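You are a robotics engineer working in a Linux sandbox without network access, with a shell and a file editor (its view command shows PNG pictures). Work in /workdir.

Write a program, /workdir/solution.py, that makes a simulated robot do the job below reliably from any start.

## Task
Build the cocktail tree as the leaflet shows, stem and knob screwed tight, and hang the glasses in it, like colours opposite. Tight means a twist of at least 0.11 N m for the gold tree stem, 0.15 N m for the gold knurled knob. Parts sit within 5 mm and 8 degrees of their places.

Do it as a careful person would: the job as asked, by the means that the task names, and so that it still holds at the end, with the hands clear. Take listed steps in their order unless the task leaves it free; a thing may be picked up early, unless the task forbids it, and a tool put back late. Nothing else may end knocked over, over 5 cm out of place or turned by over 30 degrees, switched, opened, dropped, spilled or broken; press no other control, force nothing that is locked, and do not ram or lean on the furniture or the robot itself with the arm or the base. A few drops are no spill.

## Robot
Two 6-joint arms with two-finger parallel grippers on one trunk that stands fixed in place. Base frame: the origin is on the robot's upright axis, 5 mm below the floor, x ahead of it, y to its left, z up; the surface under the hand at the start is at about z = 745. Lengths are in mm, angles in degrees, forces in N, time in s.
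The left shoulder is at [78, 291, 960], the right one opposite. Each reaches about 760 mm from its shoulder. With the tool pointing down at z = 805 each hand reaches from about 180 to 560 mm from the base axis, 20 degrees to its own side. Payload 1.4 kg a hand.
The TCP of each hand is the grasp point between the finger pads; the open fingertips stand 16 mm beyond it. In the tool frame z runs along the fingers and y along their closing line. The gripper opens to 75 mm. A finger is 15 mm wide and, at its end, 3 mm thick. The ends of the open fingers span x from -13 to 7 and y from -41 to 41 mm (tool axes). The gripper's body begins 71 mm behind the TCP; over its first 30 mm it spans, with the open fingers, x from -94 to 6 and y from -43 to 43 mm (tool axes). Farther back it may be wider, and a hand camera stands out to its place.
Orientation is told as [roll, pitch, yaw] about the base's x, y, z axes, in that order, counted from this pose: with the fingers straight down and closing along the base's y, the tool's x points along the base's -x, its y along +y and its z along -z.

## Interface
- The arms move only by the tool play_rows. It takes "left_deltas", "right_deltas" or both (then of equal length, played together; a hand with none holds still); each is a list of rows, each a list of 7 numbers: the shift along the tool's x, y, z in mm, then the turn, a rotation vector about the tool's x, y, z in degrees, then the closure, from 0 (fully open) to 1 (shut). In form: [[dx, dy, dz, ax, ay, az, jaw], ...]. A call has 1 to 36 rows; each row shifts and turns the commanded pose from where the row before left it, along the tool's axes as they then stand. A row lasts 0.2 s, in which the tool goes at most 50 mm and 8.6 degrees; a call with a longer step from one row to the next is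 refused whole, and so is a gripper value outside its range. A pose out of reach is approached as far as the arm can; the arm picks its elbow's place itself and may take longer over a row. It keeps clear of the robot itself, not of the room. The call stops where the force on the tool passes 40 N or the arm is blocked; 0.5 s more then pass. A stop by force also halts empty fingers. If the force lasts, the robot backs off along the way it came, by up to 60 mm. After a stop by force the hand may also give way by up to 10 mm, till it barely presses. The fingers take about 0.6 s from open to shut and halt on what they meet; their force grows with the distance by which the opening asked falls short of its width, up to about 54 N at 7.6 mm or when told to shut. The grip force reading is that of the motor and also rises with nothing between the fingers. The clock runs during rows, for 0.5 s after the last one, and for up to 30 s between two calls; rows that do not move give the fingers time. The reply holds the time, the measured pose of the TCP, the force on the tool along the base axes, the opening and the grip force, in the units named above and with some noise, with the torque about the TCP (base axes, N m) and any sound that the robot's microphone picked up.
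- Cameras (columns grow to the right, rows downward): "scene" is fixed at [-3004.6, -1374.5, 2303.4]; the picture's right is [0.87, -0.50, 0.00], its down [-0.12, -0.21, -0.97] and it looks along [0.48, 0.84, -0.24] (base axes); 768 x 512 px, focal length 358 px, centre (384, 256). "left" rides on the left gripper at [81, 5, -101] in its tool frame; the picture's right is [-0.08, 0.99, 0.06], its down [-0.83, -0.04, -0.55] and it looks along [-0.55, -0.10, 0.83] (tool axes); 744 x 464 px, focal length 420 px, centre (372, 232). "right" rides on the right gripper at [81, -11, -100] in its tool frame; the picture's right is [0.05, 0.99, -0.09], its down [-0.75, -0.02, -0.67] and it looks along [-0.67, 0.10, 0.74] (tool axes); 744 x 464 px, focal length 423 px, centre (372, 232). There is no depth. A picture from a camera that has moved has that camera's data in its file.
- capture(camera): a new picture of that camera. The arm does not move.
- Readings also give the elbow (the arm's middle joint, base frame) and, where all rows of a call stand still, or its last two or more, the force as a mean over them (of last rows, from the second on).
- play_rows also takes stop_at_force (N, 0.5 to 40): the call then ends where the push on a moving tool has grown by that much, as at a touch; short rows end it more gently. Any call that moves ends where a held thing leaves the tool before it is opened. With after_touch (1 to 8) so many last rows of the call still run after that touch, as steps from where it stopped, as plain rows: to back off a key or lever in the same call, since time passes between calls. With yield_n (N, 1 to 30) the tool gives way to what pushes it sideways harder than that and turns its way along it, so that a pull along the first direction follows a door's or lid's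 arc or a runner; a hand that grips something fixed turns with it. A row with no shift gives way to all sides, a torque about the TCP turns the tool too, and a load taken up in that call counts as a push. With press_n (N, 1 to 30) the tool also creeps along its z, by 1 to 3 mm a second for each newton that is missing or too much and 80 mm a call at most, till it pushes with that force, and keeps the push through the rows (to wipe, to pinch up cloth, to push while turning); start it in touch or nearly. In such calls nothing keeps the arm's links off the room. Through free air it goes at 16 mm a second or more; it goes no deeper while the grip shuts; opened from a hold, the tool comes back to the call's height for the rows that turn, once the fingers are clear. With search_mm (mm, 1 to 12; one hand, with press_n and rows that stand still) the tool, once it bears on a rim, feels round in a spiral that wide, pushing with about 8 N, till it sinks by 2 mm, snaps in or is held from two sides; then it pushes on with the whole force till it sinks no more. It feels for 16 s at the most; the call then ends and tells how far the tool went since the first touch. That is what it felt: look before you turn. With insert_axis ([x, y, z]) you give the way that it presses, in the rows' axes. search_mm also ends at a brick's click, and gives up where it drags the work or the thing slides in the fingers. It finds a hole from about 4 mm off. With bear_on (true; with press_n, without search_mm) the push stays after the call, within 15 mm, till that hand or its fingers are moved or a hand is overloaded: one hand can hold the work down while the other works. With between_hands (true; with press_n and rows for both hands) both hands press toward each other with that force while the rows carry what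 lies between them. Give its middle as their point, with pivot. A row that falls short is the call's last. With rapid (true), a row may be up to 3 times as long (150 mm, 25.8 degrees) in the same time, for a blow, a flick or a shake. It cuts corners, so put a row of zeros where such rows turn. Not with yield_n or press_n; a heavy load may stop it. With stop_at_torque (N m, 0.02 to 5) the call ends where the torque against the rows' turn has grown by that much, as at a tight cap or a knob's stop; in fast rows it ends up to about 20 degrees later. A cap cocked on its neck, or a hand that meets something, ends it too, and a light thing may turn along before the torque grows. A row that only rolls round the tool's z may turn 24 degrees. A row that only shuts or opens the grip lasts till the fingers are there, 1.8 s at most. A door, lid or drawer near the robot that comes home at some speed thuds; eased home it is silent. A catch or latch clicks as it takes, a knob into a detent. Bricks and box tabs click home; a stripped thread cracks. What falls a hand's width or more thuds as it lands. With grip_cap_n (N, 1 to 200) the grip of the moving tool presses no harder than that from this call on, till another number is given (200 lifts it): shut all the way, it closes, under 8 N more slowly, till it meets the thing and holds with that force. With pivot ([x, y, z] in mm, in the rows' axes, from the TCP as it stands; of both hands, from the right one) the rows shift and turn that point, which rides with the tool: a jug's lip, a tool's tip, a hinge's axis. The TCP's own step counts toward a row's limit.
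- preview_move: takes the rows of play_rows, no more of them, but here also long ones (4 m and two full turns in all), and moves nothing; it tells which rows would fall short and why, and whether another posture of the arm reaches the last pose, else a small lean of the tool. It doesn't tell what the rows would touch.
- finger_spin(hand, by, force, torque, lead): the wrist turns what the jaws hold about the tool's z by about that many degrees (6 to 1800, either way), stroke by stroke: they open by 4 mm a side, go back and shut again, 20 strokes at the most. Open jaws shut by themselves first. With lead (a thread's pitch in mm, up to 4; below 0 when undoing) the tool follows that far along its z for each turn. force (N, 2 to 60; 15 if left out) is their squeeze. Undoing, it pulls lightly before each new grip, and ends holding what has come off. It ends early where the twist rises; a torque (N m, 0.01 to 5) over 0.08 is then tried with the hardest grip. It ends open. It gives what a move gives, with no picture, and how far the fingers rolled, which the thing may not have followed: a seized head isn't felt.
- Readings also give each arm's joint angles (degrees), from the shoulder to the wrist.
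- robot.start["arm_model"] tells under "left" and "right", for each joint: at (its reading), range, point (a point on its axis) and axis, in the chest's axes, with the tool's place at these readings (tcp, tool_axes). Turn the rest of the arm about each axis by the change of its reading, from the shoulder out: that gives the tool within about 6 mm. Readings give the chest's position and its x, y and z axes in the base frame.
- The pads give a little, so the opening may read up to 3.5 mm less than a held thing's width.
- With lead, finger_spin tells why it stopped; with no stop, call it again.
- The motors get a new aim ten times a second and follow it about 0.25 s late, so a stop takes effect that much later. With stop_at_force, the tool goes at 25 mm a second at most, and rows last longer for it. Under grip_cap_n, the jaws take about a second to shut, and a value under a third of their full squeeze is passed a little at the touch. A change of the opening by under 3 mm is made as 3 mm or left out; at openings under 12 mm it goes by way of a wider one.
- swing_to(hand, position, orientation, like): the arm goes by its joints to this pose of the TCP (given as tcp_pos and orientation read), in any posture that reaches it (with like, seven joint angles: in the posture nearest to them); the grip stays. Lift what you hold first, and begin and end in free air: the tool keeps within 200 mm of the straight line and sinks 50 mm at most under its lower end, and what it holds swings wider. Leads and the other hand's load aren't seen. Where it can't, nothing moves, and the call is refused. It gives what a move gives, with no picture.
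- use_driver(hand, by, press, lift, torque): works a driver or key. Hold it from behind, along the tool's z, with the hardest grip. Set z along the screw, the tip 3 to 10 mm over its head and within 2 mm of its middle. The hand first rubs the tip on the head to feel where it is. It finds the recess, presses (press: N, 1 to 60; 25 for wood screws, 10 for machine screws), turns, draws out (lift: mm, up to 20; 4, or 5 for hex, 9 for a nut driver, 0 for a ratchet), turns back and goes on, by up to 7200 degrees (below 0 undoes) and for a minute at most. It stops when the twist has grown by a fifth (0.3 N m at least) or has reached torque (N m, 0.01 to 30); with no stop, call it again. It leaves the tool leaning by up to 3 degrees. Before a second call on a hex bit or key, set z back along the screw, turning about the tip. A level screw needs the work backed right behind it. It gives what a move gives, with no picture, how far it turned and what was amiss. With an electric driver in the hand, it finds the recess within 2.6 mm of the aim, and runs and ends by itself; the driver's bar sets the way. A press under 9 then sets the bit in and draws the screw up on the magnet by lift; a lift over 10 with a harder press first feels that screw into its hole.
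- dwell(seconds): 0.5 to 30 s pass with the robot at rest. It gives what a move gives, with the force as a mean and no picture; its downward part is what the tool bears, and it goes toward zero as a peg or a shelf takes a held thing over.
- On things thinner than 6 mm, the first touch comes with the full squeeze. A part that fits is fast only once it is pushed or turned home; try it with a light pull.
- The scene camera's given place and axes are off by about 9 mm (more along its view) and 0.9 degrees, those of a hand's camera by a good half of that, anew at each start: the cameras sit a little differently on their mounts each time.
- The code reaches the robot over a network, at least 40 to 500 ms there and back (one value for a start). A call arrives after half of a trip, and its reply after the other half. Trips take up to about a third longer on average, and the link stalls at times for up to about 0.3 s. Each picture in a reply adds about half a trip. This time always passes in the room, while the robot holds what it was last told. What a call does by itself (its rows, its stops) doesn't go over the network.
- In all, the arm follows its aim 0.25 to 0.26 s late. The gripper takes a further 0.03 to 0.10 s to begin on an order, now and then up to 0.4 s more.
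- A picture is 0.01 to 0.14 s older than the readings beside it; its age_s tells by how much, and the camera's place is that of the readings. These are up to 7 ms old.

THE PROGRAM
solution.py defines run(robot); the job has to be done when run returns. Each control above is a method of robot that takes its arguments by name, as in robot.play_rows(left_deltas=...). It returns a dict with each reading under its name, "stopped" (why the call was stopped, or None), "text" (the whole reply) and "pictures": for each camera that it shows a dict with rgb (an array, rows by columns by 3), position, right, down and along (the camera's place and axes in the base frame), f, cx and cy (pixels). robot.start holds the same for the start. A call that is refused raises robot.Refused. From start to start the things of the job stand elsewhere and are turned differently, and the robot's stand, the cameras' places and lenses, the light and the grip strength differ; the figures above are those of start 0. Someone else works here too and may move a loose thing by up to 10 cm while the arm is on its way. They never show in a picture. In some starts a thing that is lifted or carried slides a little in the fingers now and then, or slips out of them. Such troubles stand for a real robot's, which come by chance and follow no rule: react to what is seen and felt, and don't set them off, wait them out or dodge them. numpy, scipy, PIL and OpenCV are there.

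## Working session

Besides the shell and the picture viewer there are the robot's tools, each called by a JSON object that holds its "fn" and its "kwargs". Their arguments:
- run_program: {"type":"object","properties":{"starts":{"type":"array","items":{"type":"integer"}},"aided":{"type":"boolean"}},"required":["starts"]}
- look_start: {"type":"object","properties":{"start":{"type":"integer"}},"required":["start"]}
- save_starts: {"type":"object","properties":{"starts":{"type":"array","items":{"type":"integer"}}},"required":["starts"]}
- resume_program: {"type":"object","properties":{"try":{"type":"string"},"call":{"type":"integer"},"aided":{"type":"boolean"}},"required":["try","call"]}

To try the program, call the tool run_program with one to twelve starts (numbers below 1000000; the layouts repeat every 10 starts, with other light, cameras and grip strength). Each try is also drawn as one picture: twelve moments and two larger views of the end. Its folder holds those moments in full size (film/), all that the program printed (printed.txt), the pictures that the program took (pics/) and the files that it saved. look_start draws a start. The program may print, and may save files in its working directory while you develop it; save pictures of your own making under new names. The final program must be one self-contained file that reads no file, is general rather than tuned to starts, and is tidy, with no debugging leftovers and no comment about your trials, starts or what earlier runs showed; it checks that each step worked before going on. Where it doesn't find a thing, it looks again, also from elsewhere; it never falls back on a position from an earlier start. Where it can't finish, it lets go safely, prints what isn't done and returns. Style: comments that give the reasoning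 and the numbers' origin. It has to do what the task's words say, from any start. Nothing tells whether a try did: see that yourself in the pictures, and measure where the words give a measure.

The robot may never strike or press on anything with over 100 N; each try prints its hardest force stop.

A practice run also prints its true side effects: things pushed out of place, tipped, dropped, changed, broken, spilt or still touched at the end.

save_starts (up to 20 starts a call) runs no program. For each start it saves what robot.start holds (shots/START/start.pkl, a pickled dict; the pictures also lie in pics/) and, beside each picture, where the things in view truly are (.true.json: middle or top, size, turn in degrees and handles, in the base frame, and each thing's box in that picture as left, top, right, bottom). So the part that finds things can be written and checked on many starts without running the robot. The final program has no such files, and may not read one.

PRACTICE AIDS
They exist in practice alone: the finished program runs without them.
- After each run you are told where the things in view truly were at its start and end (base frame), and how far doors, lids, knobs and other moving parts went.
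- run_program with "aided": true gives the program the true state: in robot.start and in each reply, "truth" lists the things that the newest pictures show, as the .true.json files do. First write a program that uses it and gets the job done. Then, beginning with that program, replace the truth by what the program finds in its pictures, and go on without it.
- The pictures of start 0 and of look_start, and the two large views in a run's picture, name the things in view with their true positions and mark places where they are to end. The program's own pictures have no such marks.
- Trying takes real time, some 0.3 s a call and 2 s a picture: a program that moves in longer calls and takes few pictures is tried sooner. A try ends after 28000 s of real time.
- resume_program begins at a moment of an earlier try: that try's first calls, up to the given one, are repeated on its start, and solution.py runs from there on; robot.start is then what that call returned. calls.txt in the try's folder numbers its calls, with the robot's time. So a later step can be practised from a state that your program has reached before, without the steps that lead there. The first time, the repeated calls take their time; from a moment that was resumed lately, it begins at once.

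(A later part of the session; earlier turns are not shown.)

```bash
cd /workdir; ls; ls src dev runs; wc -l src/*; cat src/a_base.py src/b_shape.py
```

```text
dev
pics
runs
shots
solution.py
src
start0
dev:
__pycache__
ba.py
build.py
col0.py
dbg.py
drv.py
errfit.py
kin0.py
layouts.py
lm.py
meas.py
meas1.py
meas2.py
mont.py
replay.py
sfm.py
sol.py

runs:
002_start1
003_start1
004_start1
005_start8
006_start6
007_start6
008_start0
008_start1
008_start13
008_start16
008_start2
008_start4
008_start5
008_start7
008_start8
008_start9

src:
a_base.py
b_shape.py
c_parts.py
d_vision.py
e_arm.py
f_world.py
  100 src/a_base.py
  113 src/b_shape.py
   84 src/c_parts.py
  161 src/d_vision.py
  154 src/e_arm.py
  391 src/f_world.py
 1003 total
"""Builds the cocktail tree and hangs the glasses in it.

Lengths are in mm and angles in degrees unless a name says otherwise. Poses are 4 x 4 matrices.
"""
import functools
import itertools

import cv2
import numpy as np
from scipy.spatial import ConvexHull
from scipy.spatial.transform import Rotation

# ======================================================================================================
# Geometry
# ======================================================================================================

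X, Y, Z = np.eye(3)
DEG = np.pi / 180
norm = np.linalg.norm


def unit(v):
    v = np.asarray(v, float)
    return v / (norm(v, axis=-1, keepdims=True) + 1e-12)


def rot(vector):
    """Rotation matrix of a rotation vector."""
    return cv2.Rodrigues(np.asarray(vector, float) * DEG)[0]


def rotvec(R):
    return Rotation.from_matrix(R[:3, :3]).as_rotvec() / DEG


def angle_between(a, b):
    return np.arccos(np.clip(unit(a) @ unit(b), -1, 1)) / DEG


def swing(a, b):
    """The smallest rotation that takes direction a to direction b."""
    axis = np.cross(a, b)
    if norm(axis) < 1e-9:
        axis = np.cross(a, X if abs(unit(a)[0]) < 0.9 else Y)
    return rot(unit(axis) * angle_between(a, b))


def pose(R=None, p=None):
    T = np.eye(4)
    if R is not None:
        T[:3, :3] = R[:3, :3]
    if p is not None:
        T[:3, 3] = p
    return T


def inv(T):
    return pose(T[:3, :3].T, -T[:3, :3].T @ T[:3, 3])


def apply(T, points):
    return np.asarray(points, float) @ T[:3, :3].T + T[:3, 3]


def shifted(T, by):
    return pose(T, T[:3, 3] + by)


def nudged(T, step):
    """T shifted by step[:3] and turned about its own origin by step[3:], both in its parent's axes."""
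    return pose(rot(step[3:6]) @ T[:3, :3], T[:3, 3] + step[:3])


def step_between(A, B):
    """The step for which nudged(A, step) is B."""
    return np.r_[B[:3, 3] - A[:3, 3], rotvec(B[:3, :3] @ A[:3, :3].T)]


def step_map(R, lever=(0, 0, 0)):
    """6 x 6 matrix that re-expresses a step through R and refers it to a point `lever` away."""
    M = np.zeros((6, 6))
    M[:3, :3] = M[3:, 3:] = R[:3, :3]
    M[:3, 3:] = np.cross(R[:3, :3].T, lever).T * DEG
    return M


def spread(shift, turn):
    """Covariance of a step from standard deviations (numbers or triples)."""
    return np.diag(np.r_[np.broadcast_to(shift, 3), np.broadcast_to(turn, 3)].astype(float) ** 2)


def circle(count, phase=0.0):
    a = (np.arange(count) + phase) * 2 * np.pi / count
    return np.c_[np.cos(a), np.sin(a), np.zeros(count)]


def box(xs, ys, zs):
    return np.array(list(itertools.product(xs, ys, zs)), float)


# ======================================================================================================
# Shapes
# ======================================================================================================

GOLD, WALNUT, MARBLE, BEECH, PINK, PURPLE, BLACK = range(7)


class Shape:
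    """A rigid body as convex pieces (for hiding and clearance) and as edges (for fitting to pictures)."""

    def __init__(self, spacing=2.0, is_round=False):
        self.spacing, self.is_round = spacing, is_round
        self.corners, self.faces, self.colours, self.cones = [], [], [], []
        self.creases = np.zeros((0, 13))  # point, tangent, the two face normals, colour

    def add_piece(self, corners, colour):
        faces = ConvexHull(corners).equations
        _, first = np.unique(faces.round(4) + 0.0, axis=0, return_index=True)
        self.corners.append(np.asarray(corners, float))
        self.faces.append(faces[first])
        self.colours.append(colour)
        self.planes = np.vstack(self.faces).astype(np.float32)
        self.starts = np.cumsum([0] + [len(f) for f in self.faces[:-1]])
        self.points = np.vstack(self.corners)
        self.middle = (self.points.min(0) + self.points.max(0)) / 2
        self.radius = norm(self.points - self.middle, axis=1).max()
        return self

    def add_crease(self, points, tangent, first, second, colour):
        columns = [np.broadcast_to(c, points.shape) for c in (points, tangent, first, second)]
        self.creases = np.vstack([self.creases, np.hstack(columns + [np.full((len(points), 1), colour)])])

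    def add_line(self, a, b, first, second, colour):
        count = max(1, int(norm(b - a) / self.spacing))
        self.add_crease(a + np.outer((np.arange(count) + 0.5) / count, b - a), unit(b - a), first, second, colour)

    def add_solid(self, corners, colour):
        """A convex solid with flat faces."""
        faces = self.add_piece(corners, colour).faces[-1]
        on = abs(corners @ faces[:, :3].T + faces[:, 3]) < 1e-3
        for i, j in itertools.combinations(range(len(faces)), 2):
            ends = corners[on[:, i] & on[:, j]]
            if len(ends) == 2:
                self.add_line(*ends, faces[i, :3], faces[j, :3], colour)
        return self

    def add_turned(self, profile, colour, bore=0.0, at=(0.0, 0.0, 0.0)):
        """A solid of revolution about z: (radius, z) from bottom to top, with flat ends and an optional bore."""
        self.axis = at = np.array(at)
        loop = np.array([(bore, profile[0][1]), *profile, (bore, profile[-1][1])], float)
        ahead = np.roll(loop, -1, axis=0)
        normals = unit((ahead - loop)[:, ::-1] * [1, -1])
        for (r, z), (r1, z1), before, after in zip(loop, ahead, np.roll(normals, 1, axis=0), normals):
            if r > 0 and before[0] * after[1] - before[1] * after[0] > 0:  # only convex creases show reliably
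                out = circle(int(np.clip(2 * np.pi * r / self.spacing, 10, 140)))
                self.add_crease(at + out * r + Z * z, np.cross(Z, out), out * before[0] + Z * before[1],
                                out * after[0] + Z * after[1], colour)
            if r > 0 and z1 != z:
                count = max(1, int(np.hypot(r1 - r, z1 - z) / self.spacing))
                for t in (np.arange(count) + 0.5) / count:
                    self.cones.append((r + t * (r1 - r), z + t * (z1 - z), *after, colour))
            if z1 > z and not bore:
                out = circle(32 if r > 40 else 16 if r > 15 else 10)
                self.add_piece(at + np.vstack([out * r + Z * z, out * r1 + Z * z1]), colour)
        if bore:
            for pair in zip(circle(16), circle(16, 1)):
                self.add_piece(at + np.array([out * r + Z * z for out in pair for r, z in loop]), colour)
        return self

    def add_hole(self, rim, normal, colour):
        """The rim of a hole (its corners, anticlockwise about the normal) in a flat face."""
        for a, b in zip(rim, np.roll(rim, -1, axis=0)):
            self.add_line(a, b, normal, unit(np.cross(normal, b - a)), colour)
        return self

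    def entry(self, eye, points):
        """Where the ray from eye through each point enters the body, as a share of the way (inf: it misses)."""
        height = (self.planes[:, :3] @ eye + self.planes[:, 3] + 0.25).astype(np.float32)[:, None]
        rate = self.planes[:, :3] @ (points - eye).T.astype(np.float32)
        share = -height / (rate + np.float32(1e-9))
        enter = np.maximum.reduceat(np.where(rate < 0, share, 0), self.starts)
        leave = np.minimum.reduceat(np.where(rate < 0, np.inf, share), self.starts)
        return np.where(enter < leave, enter, np.inf).min(0)

    def distance(self, points):
        """Distance of points from the body; a little short near edges, negative inside."""
        height = self.planes[:, :3] @ points.T.astype(np.float32) + self.planes[:, 3:]
        return np.maximum.reduceat(height, self.starts).min(0)

    def edges(self, eye):
        """Edge samples that face the eye: point, tangent, outward direction, colour, whether it is a contour."""
        c = self.creases
        sight = unit(eye - c[:, :3])
        first, second = (sight * c[:, 6:9]).sum(1), (sight * c[:, 9:12]).sum(1)
        contour = (first > 0) != (second > 0)
        # A crease between two visible faces shows only if it is sharp and neither face is seen edge on.
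        keep = contour | (np.minimum(first, second) > 0.15) & ((c[:, 6:9] * c[:, 9:12]).sum(1) < 0.3)
        rows = [np.c_[c[:, :6], c[:, 6:9] + c[:, 9:12], c[:, 12], contour][keep]]
        if self.cones:
            r, z, nr, nz, colour = np.array(self.cones).T
            ex, ey, ez = eye - self.axis
            cosine = (nr * r + nz * (z - ez)) / (nr * np.hypot(ex, ey) + 1e-9)
            for side in (-1, 1):
                a = np.arctan2(ey, ex) + side * np.arccos(np.clip(cosine, -1, 1))
                out = np.c_[np.cos(a), np.sin(a), 0 * a]
                vectors = [out * u[:, None] + np.outer(v, Z) for u, v in ((r, z), (-nz, nr), (nr, nz))]
                vectors[0] += self.axis
                rows.append(np.c_[np.hstack(vectors), colour, np.ones(len(a))][abs(cosine) < 1])
        rows = np.vstack(rows)
        rows = rows[self.entry(eye, rows[:, :3]) > 1]
        return rows[:, :3], rows[:, 3:6], rows[:, 6:9], rows[:, 9].astype(int), rows[:, 10] > 0
```

```bash
cd /workdir; cat src/c_parts.py src/d_vision.py
```

```text
# ======================================================================================================
# The parts. Their measures come from outlines fitted to close pictures taken from several sides.
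# Each part's origin is the middle of the face that it sits on in the finished tree, with z up.
# ======================================================================================================

BOSS_TOP, FOOT_STUD_TOP = 28.0, 41.0
COLLAR_TOP, STEM_LENGTH = 121.0, 156.0
HUB_HEIGHT, SOCKET_RADIUS = 26.0, 17.5
PEG_LENGTH, RING_MIDDLE = 20.0, np.array([82.5, 0.0, 14.0])
GLASS_SINKS = 26.0  # the glass's shoulder meets the ring this far above its base


class Kind:
    """A sort of thing: its shape, how many there are, and the (rotation, height) in which it rests on a plane."""

    def __init__(self, name, shape, count, rests, period=360):
        self.name, self.shape, self.count, self.rests, self.period = name, shape, count, rests, period
        self.colour = shape.colours[0]
        self.cell = 2.0 if shape.radius < 35 else 2.5 if shape.radius < 85 else 6.0
        low, high = shape.points.min(0), shape.points.max(0)
        grid = box(*[np.arange(a + self.cell / 2, b, self.cell) for a, b in zip(low, high)])
        depth = -shape.distance(grid)
        self.bulk = grid[(depth > 0) & (depth < 1.6 * self.cell)]  # enough points to draw its silhouette


def make_kinds():
    upright, lying = (np.eye(3), 0.0), rot(90 * Y)
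    foot = Shape(2.5, True).add_turned([(90, 0), (90, 22.5), (88.6, 24)], MARBLE)
    foot.add_turned([(21.8, 24), (21.8, BOSS_TOP)], GOLD)
    foot.add_piece(np.vstack([circle(8) * 4 + Z * z for z in (BOSS_TOP, FOOT_STUD_TOP)]), GOLD)
    stem = Shape(2.0, True).add_turned([(20, 0), (20, 3.6), (11.1, 15.8), (11.1, 109), (18, 117), (18, COLLAR_TOP),
                                        (5, COLLAR_TOP), (5, 144.2), (2.8, 144.2), (2.8, STEM_LENGTH)], GOLD)
    knob = Shape(1.2, True).add_turned([(10.7, 0), (10.7, 3.7), (7.8, 8.1), (7.8, 14), (11.1, 18.1), (11.1, 36.1),
                                        (6.5, 43), (1.7, 45)], GOLD)
    hub = Shape(2.0).add_solid(box((-28, 28), (-28, 28), (0, HUB_HEIGHT)), WALNUT)
    for z, up in ((HUB_HEIGHT, 1), (0, -1)):
        hub.add_hole(circle(16)[::up] * 5.7 + Z * z, Z * up, WALNUT)
        for out in circle(4):
            hub.add_hole(circle(4, 0.5)[::up] * 5.4 * 2 ** 0.5 + out * SOCKET_RADIUS + Z * z, Z * up, WALNUT)
    branch = Shape(2.0).add_turned([(26.6, 6), (26.6, 14)], GOLD, bore=21.4, at=RING_MIDDLE * X)
    branch.add_solid(box((-5, 58), (-5.5, 5.5), (0, 14)), GOLD)
    branch.add_solid(box((-5, 5), (-4.7, 4.7), (0.5 - PEG_LENGTH, 1)), GOLD)
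    rest = Shape(5.0).add_solid(box((-125, 125), (-37, 37), (0, 24)), BEECH)
    # A branch rests on peg and ring (tilted by 14), level in the rest, on either side, on its back, or leaning.
    branch_rests = [(rot(14 * Y), 20.6), (np.eye(3), 23.0), (rot(180 * X), 14.0)]
    for side in (-1, 1):
        branch_rests += [(rot(-14.5 * Y) @ rot(90 * side * X), 6.6), (rot(-10 * Y) @ rot(40 * side * X), 17.0)]
    kinds = [Kind("foot", foot, 1, [upright]), Kind("branch rest", rest, 1, [upright], 180),
             Kind("hub", hub, 1, [upright, (lying, 28.0)], 90),
             Kind("stem", stem, 1, [upright, (rot(91 * Y), 20.0)]), Kind("branch", branch, 4, branch_rests),
             Kind("knob", knob, 1, [upright, (lying, 11.1)])]
    for name, colour in (("pink glass", PINK), ("purple glass", PURPLE)):
        glass = Shape(2.5, True).add_turned([(16.3, 0), (20.3, 25.5), (28, 30), (28, 74)], colour)
        glass.add_hole(circle(48) * 25.8 + Z * 74, Z, colour)
        kinds.append(Kind(name, glass, 2, [upright, (lying, 28.0)]))
    return kinds


KINDS = FOOT, REST, HUB, STEM, BRANCH, KNOB, PINK_GLASS, PURPLE_GLASS = make_kinds()
GLASSES = PINK_GLASS, PURPLE_GLASS

# A finger is a blade: (z, x of its back edge, thickness of its front edge) in the tool frame, from pictures.
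FINGER = [(16, -6, 2.2), (0, -19.9, 5.1), (-12.3, -28.5, 7.2), (-28, -43, 13.7), (-40, -61, 18.7), (-56, -100, 24)]
FINGER_FRONT = 6.2


@functools.lru_cache(maxsize=64)
def hand_shape(opening):
    hand = Shape(1.5)
    for side in (-1, 1):
        cuts = [np.array([[FINGER_FRONT, 0, z], [FINGER_FRONT, thick, z], [back, min(thick, 3), z], [back, 0, z]])
                for z, back, thick in FINGER]
        cuts = [(cut + Y * (opening / 2 + 0.4)) * [1, side, 1] for cut in cuts]
        for a, b in zip(cuts, cuts[1:]):
            hand.add_piece(np.vstack([a, b]), BLACK)
            if b[0, 2] >= -40:
                hand.add_line(a[1], b[1], X, side * unit(np.cross(b[1] - a[1], a[2] - a[1])), BLACK)
            if b[0, 2] >= -28:
                hand.add_line(a[3], b[3], -side * Y, unit(np.cross(Y, b[3] - a[3])), BLACK)
        hand.add_line(cuts[0][0], cuts[0][3], -side * Y, Z, BLACK)
    half = max(43.0, opening / 2 + 24)
    return hand.add_piece(box((-100, 7), (-half, half), (-88, -55)), BLACK)


# ======================================================================================================
# Pictures
# ======================================================================================================

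# Each material's hue angle in the plane of (log R/G, log G/B) after white balance on the table: centre,
# half width, and the chroma from which it counts. Measured in hand-camera pictures under varied light.
HUES = {GOLD: (87, 25, 0.25), WALNUT: (29, 22, 0.10), MARBLE: (158, 42, 0.06), BEECH: (50, 13, 0.16),
        PINK: (-20, 23, 0.085), PURPLE: (-70, 26, 0.085)}


def ramp(value, middle, width):
    return np.clip((value - middle) / width + 0.5, 0, 1)


def sample(image, at):
    """Bilinear samples of an image at an array of pixel positions."""
    at = at.astype(np.float32)
    return cv2.remap(image, at[..., 0], at[..., 1], cv2.INTER_LINEAR, borderMode=cv2.BORDER_REPLICATE)


class Picture:
    """A hand camera's picture, with a 0..1 map for each material. Poses here are in the camera's frame."""

    def __init__(self, data, whites):
        self.rgb, self.f = data["rgb"], data["f"]
        self.centre = np.array([data["cx"], data["cy"]]) - 0.5
        self.size = np.array(self.rgb.shape[1::-1])
        smooth = cv2.GaussianBlur(self.rgb.astype(np.float32), (0, 0), 0.9)
        red, green, blue = cv2.split(smooth)
        a, b = np.log((red + 6) / (green + 6)), np.log((green + 6) / (blue + 6))  # 6: tames the grain of dark pixels
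        self.bright = cv2.max(red, cv2.max(green, blue))
        neutral = (self.bright < 246) & (green > 90) & (abs(a) < 0.22) & (abs(b) < 0.22)
        # The table is white, so most neutral pixels tell the camera's colour cast; `whites` keeps its history.
        if neutral.mean() > 0.25 or not whites:
            whites.append([np.median(c[neutral][::7]) if neutral.any() else 0.0 for c in (a, b)])
        white = np.median(whites, axis=0)
        self.chroma, hue = cv2.cartToPolar(a - float(white[0]), b - float(white[1]), angleInDegrees=True)
        self.chroma -= float(norm(white)) * ramp(self.bright, 246, 8)  # clipped pixels have lost the cast
        self.maps = {}
        for colour, (middle, half, least) in HUES.items():
            off = abs(abs(hue - (middle + 180) % 360) - 180)
            self.maps[colour] = ramp(half - off, 0, 8) * ramp(self.chroma, least, least)
        self.maps[BLACK] = ramp(-self.bright, -115, 130) * ramp(-self.chroma, -0.3, 0.2)
        # Shadows change brightness but not colour, so colour differences weigh more in locating an edge.
        self.tones = cv2.merge([(red + green + blue) / 3, 2 * (red - green), 2 * (green - blue)])

    def project(self, points):
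        return points[..., :2] / np.maximum(points[..., 2:], 1.0) * self.f + self.centre

    def rays(self, pixels):
        xy = (np.asarray(pixels, float) - self.centre) / self.f
        return np.concatenate([xy, np.ones(xy.shape[:-1] + (1,))], axis=-1)

    def inside(self, pixels, margin=0):
        return ((pixels >= margin) & (pixels <= self.size - 1 - margin)).all(-1)

    def paint(self, bodies, grow=0):
        """Mask of the pixels that the (shape, pose) bodies cover."""
        mask = np.zeros(self.rgb.shape[:2], np.uint8)
        for shape, M in bodies:
            for corners in shape.corners:
                points = apply(M, corners)
                if points[:, 2].min() > 4:
                    hull = cv2.convexHull((self.project(points) * 8).astype(np.int32))
                    cv2.fillConvexPoly(mask, hull, 1, shift=3)
        return cv2.dilate(mask, np.ones((2 * grow + 1,) * 2, np.uint8)) if grow else mask


class Outline:
    """The edges of a shape at pose M that a picture should show, given the other (shape, pose) bodies."""

    def __init__(self, picture, shape, M, others=()):
        back = inv(M)
        local, tangent, outward, colour, contour = shape.edges(back[:3, 3])
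        points = apply(M, local)
        pixels = picture.project(points)
        across = np.cross(points, tangent @ M[:3, :3].T)  # normal of the plane through eye and edge
        length = norm(across, axis=1) / norm(points, axis=1)
        normal = unit(across[:, :2]) * np.sign((across * (outward @ M[:3, :3].T)).sum(1))[:, None]
        beside = picture.rays(pixels + 3 * normal) * points[:, 2:]
        keep = picture.inside(pixels, 4) & (points[:, 2] > 20) & (length > 0.25)
        outer = contour & np.isinf(shape.entry(back[:3, 3], apply(back, beside)))
        outer |= contour & (colour != shape.colours[0]) & (norm(local[:, :2], axis=1) > 10)  # gold boss on marble
        self.whole = max(1, (outer & (length > 0.25)).sum())
        for other, N in others:
            if keep.any() and overlap_in_view(shape, M, other, N):
                there, index = inv(N), np.flatnonzero(keep)
                share = other.entry(there[:3, 3], apply(there, np.vstack([points[index], beside[index]])))
                share = share.reshape(2, -1)
                # An edge is lost behind another body, and also in front of one of the same material.
                keep[index] = (share.min(0) > 1) & ~(np.isfinite(share[1]) & (colour[index] == other.colours[0]))
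        self.local, self.pixels, self.normal = local[keep], pixels[keep], normal[keep]
        self.colour, self.outer = colour[keep], outer[keep]

    def search(self, picture, reach):
        """Looks along each normal for the edge; returns its offset in pixels and a 0..1 strength."""
        offsets = np.arange(-reach - 4, reach + 5)
        lines = self.pixels[:, None] + offsets[:, None] * self.normal[:, None]
        side = self.normal[:, None, ::-1] * [1, -1]
        tones = (sample(picture.tones, lines + side) + sample(picture.tones, lines - side)) / 2
        slope = norm(tones[:, 2:] - tones[:, :-2], axis=2)[:, 2:-2]
        before, here, after = slope[:, :-2], slope[:, 1:-1], slope[:, 2:]
        material = np.zeros(lines.shape[:2])
        for colour in set(self.colour):
            material[self.colour == colour] = sample(picture.maps[colour], lines[self.colour == colour])
        mean = (material[:, :-2] + material[:, 1:-1] + material[:, 2:]) / 3
        drop = np.clip(mean[:, :-6] - mean[:, 6:], 0, 1)  # the material inside, something else outside
        # Inner edges have no such test, so they count only once the fit is close.
        kind = np.where(self.outer[:, None], drop, 0.6 * (reach <= 3) * (here > 10))
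        strength = kind * here / (here + 15) * ((here >= before) & (here > after))
        best = (strength * (1 - 0.4 * (offsets[4:-4] / reach) ** 2)).argmax(1)
        low, top, high, strength = (v[np.arange(len(best)), best] for v in (before, here, after, strength))
        return best - reach + np.clip(0.5 * (high - low) / (2 * top - low - high + 1e-6), -0.5, 0.5), strength


def overlap_in_view(a, A, b, B):
    p, q = apply(A, a.middle), apply(B, b.middle)
    cones = np.arcsin(min(1, a.radius / norm(p))) + np.arcsin(min(1, b.radius / norm(q)))
    return angle_between(p, q) * DEG < cones


class Fit:
    """A shape's pose fitted to the edges in a picture, from a guess M with covariance `loose`."""

    def __init__(self, picture, shape, M, loose, others=(), reaches=(12, 8, 5, 3, 2), begin=None):
        self.M, self.support, self.count, self.share = M if begin is None else begin, 0.0, 0, 0.0
        stiff = np.zeros((7, 7))
        stiff[:6, :6] = np.linalg.inv(loose + 1e-6 * np.eye(6))
        stiff[6, 6] = 1 / 0.25 ** 2  # blur and sharpening move a whole outline in or out by about 0.25 px
        swell = 0.0
        for reach in reaches:
            outline = Outline(picture, shape, self.M, others)
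            if outline.outer.sum() < 10:
                return
            offset, strength = outline.search(picture, reach)
            found = outline.pixels + offset[:, None] * outline.normal
            # Neighbouring samples share their errors, so at most one for each 6 px, and 60 in all, count fully.
            cells = len(np.unique((outline.pixels // 6) @ [1, 1000]))
            worth = min(cells, 60) / len(offset)
            for scale in (0.6 * reach, 0.3 * reach, 0.25 * reach):
                points = apply(self.M, outline.local)
                miss = ((picture.project(points) - found) * outline.normal).sum(1) + swell * outline.outer
                pull = np.c_[outline.normal, -(outline.normal * points[:, :2]).sum(1) / points[:, 2]]
                pull *= picture.f / points[:, 2:]
                J = np.c_[pull, np.cross(points - self.M[:3, 3], pull) * DEG, outline.outer]
                weight = worth * ramp(strength, 0.25, 0.4) / (1 + (miss / scale) ** 2) ** 2 / (0.7 * scale) ** 2
                H, g = J.T @ (J * weight[:, None]), -J.T @ (miss * weight)
                step = np.linalg.solve(H + stiff, g - stiff @ np.r_[step_between(M, self.M), swell])
                self.M, swell = nudged(self.M, step), swell + step[6]
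        # What the picture alone says about a step from self.M, with the swell eliminated.
        g = g - H @ step
        g[6] -= stiff[6, 6] * swell
        link = H[:6, 6] / (H[6, 6] + stiff[6, 6])
        self.information, self.gradient = H[:6, :6] - np.outer(link, H[6, :6]), g[:6] - link * g[6]
        self.outline, self.found = outline, found
        self.agrees = (abs(miss) < 1.3) & (strength > 0.12)
        self.count = int(self.agrees[outline.outer].sum())
        self.support = self.count / outline.outer.sum()  # of the outline that should show
        self.share = self.count / outline.whole  # of the whole outline
```

```bash
cd /workdir; cat src/e_arm.py
```

```text
# ======================================================================================================
# The arms: kinematics, and a model of how the true pose differs from the one that is read
# ======================================================================================================

# Link measures and joint ranges as in robot.start["arm_model"], without its fixed third joint.
SHOULDER_OUT, UPPER_ARM, FOREARM, FOREARM_BEND, WRIST, TOOL_LENGTH, TOOL_ASIDE = 20, 264, 252.24, 13.76, 74, 166.6, 44
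JOINT_LOW, JOINT_HIGH = np.array([-148, -88, 2, -88, 2, -118.0]), np.array([173, 118, 175, 88, 178, 118.0])
USUAL_JOINTS = np.array([15, 25, 85, 60, 90, 0.0])
DOWN = np.diag([-1.0, 1.0, -1.0])  # the tool's axes at orientation [0, 0, 0]

# Standard deviations of the error model: shift and tilt of the arm's base, then for each joint its offset, its
# sag under gravity (per N m), and its error growing with the angle and with its square (per 100 degrees).
ERROR_SPREAD = np.r_[7, 7, 7, 1, 1, 1.5, 1.5, 1.5, 2, 2, 2, 0, 0.15, 0.2, 0.8, 0.8, 0, [1.2] * 6, [0.5] * 6]

LINK = {name: Shape().add_piece(box(*spans), BLACK) for name, spans in {
    "upper arm": ((-45, 45), (-45, 45), (-40, 300)), "forearm": ((-75, 45), (-45, 45), (-40, 290)),
    "wrist": ((-95, 32), (-32, 32), (-70, 32)), "motor": ((-100, -12), (-32, 32), (-200, -85)),
    "camera": ((-20, 112), (-26, 26), (-135, -90))}.items()}


def frame(z, x):
    """Axes with the given z, and x as near to the given direction as can be."""
    z = unit(z)
    y = unit(np.cross(z, x))
    return np.stack([np.cross(y, z), y, np.broadcast_to(z, y.shape)], axis=-1)


def poses(R, p):
    T = np.zeros(np.broadcast_shapes(np.shape(R)[:-2], np.shape(p)[:-1]) + (4, 4))
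    T[..., :3, :3], T[..., :3, 3], T[..., 3, 3] = R, p, 1
    return T


class Posture:
    """Forward kinematics for one set of joint angles or a stack of them."""

    def __init__(self, arm, joints):
        q = np.moveaxis(np.asarray(joints) * DEG, -1, 0)[..., None]
        out = np.cos(q[0]) * X - arm.side * np.sin(q[0]) * Y
        across = np.cross(Z, out)

        def pitched(a):
            return np.sin(a) * out + np.cos(a) * Z

        self.shoulder = arm.base + SHOULDER_OUT * out
        self.elbow = self.shoulder + UPPER_ARM * pitched(q[1])
        self.wrist = self.elbow + FOREARM * pitched(q[1] + q[2] - FOREARM_BEND * DEG)
        self.ahead, self.under = pitched(q[1] + q[2] + q[3]), pitched(q[1] + q[2] + q[3] + np.pi / 2)
        self.knuckle = self.wrist + WRIST * self.ahead
        z = np.sin(q[4]) * self.ahead - arm.side * np.cos(q[4]) * across
        x = np.cos(q[5]) * self.under - arm.side * np.sin(q[5]) * np.cross(z, self.under)
        self.tool = poses(frame(z, x), self.knuckle + TOOL_LENGTH * z + TOOL_ASIDE * x)
        self.pivots = [arm.base, self.shoulder, self.elbow, self.wrist, self.knuckle, self.knuckle]
        self.axes = [-arm.side * Z, across, across, across, -arm.side * self.under, -arm.side * z]

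    def gravity(self):
        """Rough torque (N m) of the links' weight on each joint; the sag that goes with it is estimated."""
        weights = [(14, (self.shoulder + self.elbow) / 2), (10, (self.elbow + self.wrist) / 2), (5, self.wrist),
                   (10, self.knuckle + 55 * self.tool[..., :3, 2])]
        return np.stack([sum((np.cross(at - pivot, -Z * newton / 1000) * axis).sum(-1) for newton, at in weights[k:])
                         for k, pivot, axis in zip((0, 0, 1, 2, 3, 3), self.pivots, self.axes)], axis=-1)


class Arm:
    """One arm. `read` and `aim` are tool poses as the robot counts them; true_pose() corrects such a pose."""

    def __init__(self, name, start):
        self.name, self.side = name, 1 if name == "left" else -1
        self.base = np.array(start["chest position"]) + [60, 300 * self.side, 0]
        self.errors, self.wobble = np.zeros(len(ERROR_SPREAD)), np.zeros(6)
        self.note(start)
        self.aim, self.jaw = self.read, 1 - min(self.opening, 75) / 75
        self.lens = {key: start["pictures"][name][key] for key in ("f", "cx", "cy")}
        model = start["arm_model"][name]
        exact = pose(Rotation.from_matrix(np.array(model["tool_axes"]).T).as_matrix(), self.read[:3, 3])
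        self.told_mount = inv(exact) @ camera_pose(start["pictures"][name])
        self.pictured_at, self.whites, self.held = self.joints(self.read), [], None

    def note(self, reply):
        turn = Rotation.from_euler("xyz", reply[self.name + "_orientation"], degrees=True).as_matrix()
        self.read = pose(turn @ DOWN, reply[self.name + "_tcp_pos"])
        self.opening, self.force = reply[self.name + "_width"], np.array(reply[self.name + "_contact_force"])

    def joints(self, T):
        """Inverse kinematics, elbow up, for one tool pose or a stack; NaN where it is out of reach."""
        x, z = T[..., :3, 0], T[..., :3, 2]
        knuckle = T[..., :3, 3] - TOOL_LENGTH * z - TOOL_ASIDE * x - self.base
        out = unit(knuckle * [1, 1, 0])
        pitch = (np.arctan2((z * out).sum(-1), z[..., 2]) + 0.5) % (2 * np.pi) - 0.5
        under = np.cos(pitch)[..., None] * out - np.sin(pitch)[..., None] * Z
        r = (knuckle * out).sum(-1) - SHOULDER_OUT - WRIST * np.sin(pitch)
        h = knuckle[..., 2] - WRIST * np.cos(pitch)
        cosine = (r * r + h * h - UPPER_ARM ** 2 - FOREARM ** 2) / (2 * UPPER_ARM * FOREARM)
        bend = np.arccos(np.where(abs(cosine) <= 1.002, np.clip(cosine, -1, 1), np.nan))
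        lift = np.arctan2(r, h) - np.arctan2(FOREARM * np.sin(bend), UPPER_ARM + FOREARM * np.cos(bend))
        bend = bend + FOREARM_BEND * DEG
        aside = np.arcsin(np.clip((z * np.cross(Z, out)).sum(-1), -1, 1))
        roll = np.arctan2((np.cross(under, x) * z).sum(-1), (under * x).sum(-1))
        return np.stack([-self.side * np.arctan2(out[..., 1], out[..., 0]), lift, bend, pitch - lift - bend,
                         np.pi / 2 + self.side * aside, -self.side * roll], axis=-1) / DEG

    def error_terms(self, q):
        away = (q - USUAL_JOINTS) / 100
        return np.stack([np.ones_like(q), Posture(self, q).gravity(), away, away ** 2], axis=-2)

    def joint_errors(self, q):
        return (self.error_terms(q) * self.errors[5:].reshape(4, 6)).sum(-2)

    def base_error(self):
        return pose(rot([*self.errors[3:5], 0]), self.base + self.errors[:3]) @ pose(p=-self.base)

    def true_pose(self, read):
        q = self.joints(read)
        return nudged(self.base_error() @ Posture(self, q + self.joint_errors(q)).tool, self.wobble)

    def joints_for(self, T):
        """The joint readings at which the tool truly is at T (one pose or a stack)."""
        T = poses(rot(-self.wobble[3:]) @ T[..., :3, :3], T[..., :3, 3] - self.wobble[:3])
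        true = self.joints(inv(self.base_error()) @ T)
        return true - self.joint_errors(true - self.errors[5:11])

    def locate(self, size):
        """The true tool pose and its derivative by the estimator's state."""
        q = self.joints(self.read)
        posture, T = Posture(self, q + self.joint_errors(q)), self.true_pose(self.read)
        by_joint = np.array([np.r_[np.cross(axis, posture.tool[:3, 3] - pivot) * DEG, axis]
                             for pivot, axis in zip(posture.pivots, posture.axes)]).T
        J = np.zeros((6, size))
        J[:, self.slots] = np.hstack([step_map(np.eye(3), T[:3, 3] - self.base)[:, :5],
                                      *(by_joint * term for term in self.error_terms(q)), np.eye(6)])
        return T, J

    def correct(self, step):
        self.errors, self.wobble = self.errors + step[:-6], self.wobble + step[-6:]

    @property
    def T(self):
        return self.true_pose(self.read)

    def bodies(self):
        """The arm as (shape, pose) bodies, to tell what it hides from the other camera."""
        p, T = Posture(self, self.joints(self.read)), self.T
        ahead = [np.cross(p.axes[1], b - a) for a, b in ((p.shoulder, p.elbow), (p.elbow, p.wrist))]
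        return [(hand_shape(round(self.opening)), T), (LINK["motor"], T), (LINK["camera"], T),
                (LINK["wrist"], pose(frame(p.ahead, p.under), p.knuckle)),
                (LINK["upper arm"], pose(frame(p.elbow - p.shoulder, ahead[0]), p.shoulder)),
                (LINK["forearm"], pose(frame(p.wrist - p.elbow, ahead[1]), p.elbow))]


def camera_pose(data):
    axes = np.array([data["right"], data["down"], data["along"]]).T
    return pose(Rotation.from_matrix(axes).as_matrix(), data["position"])
```

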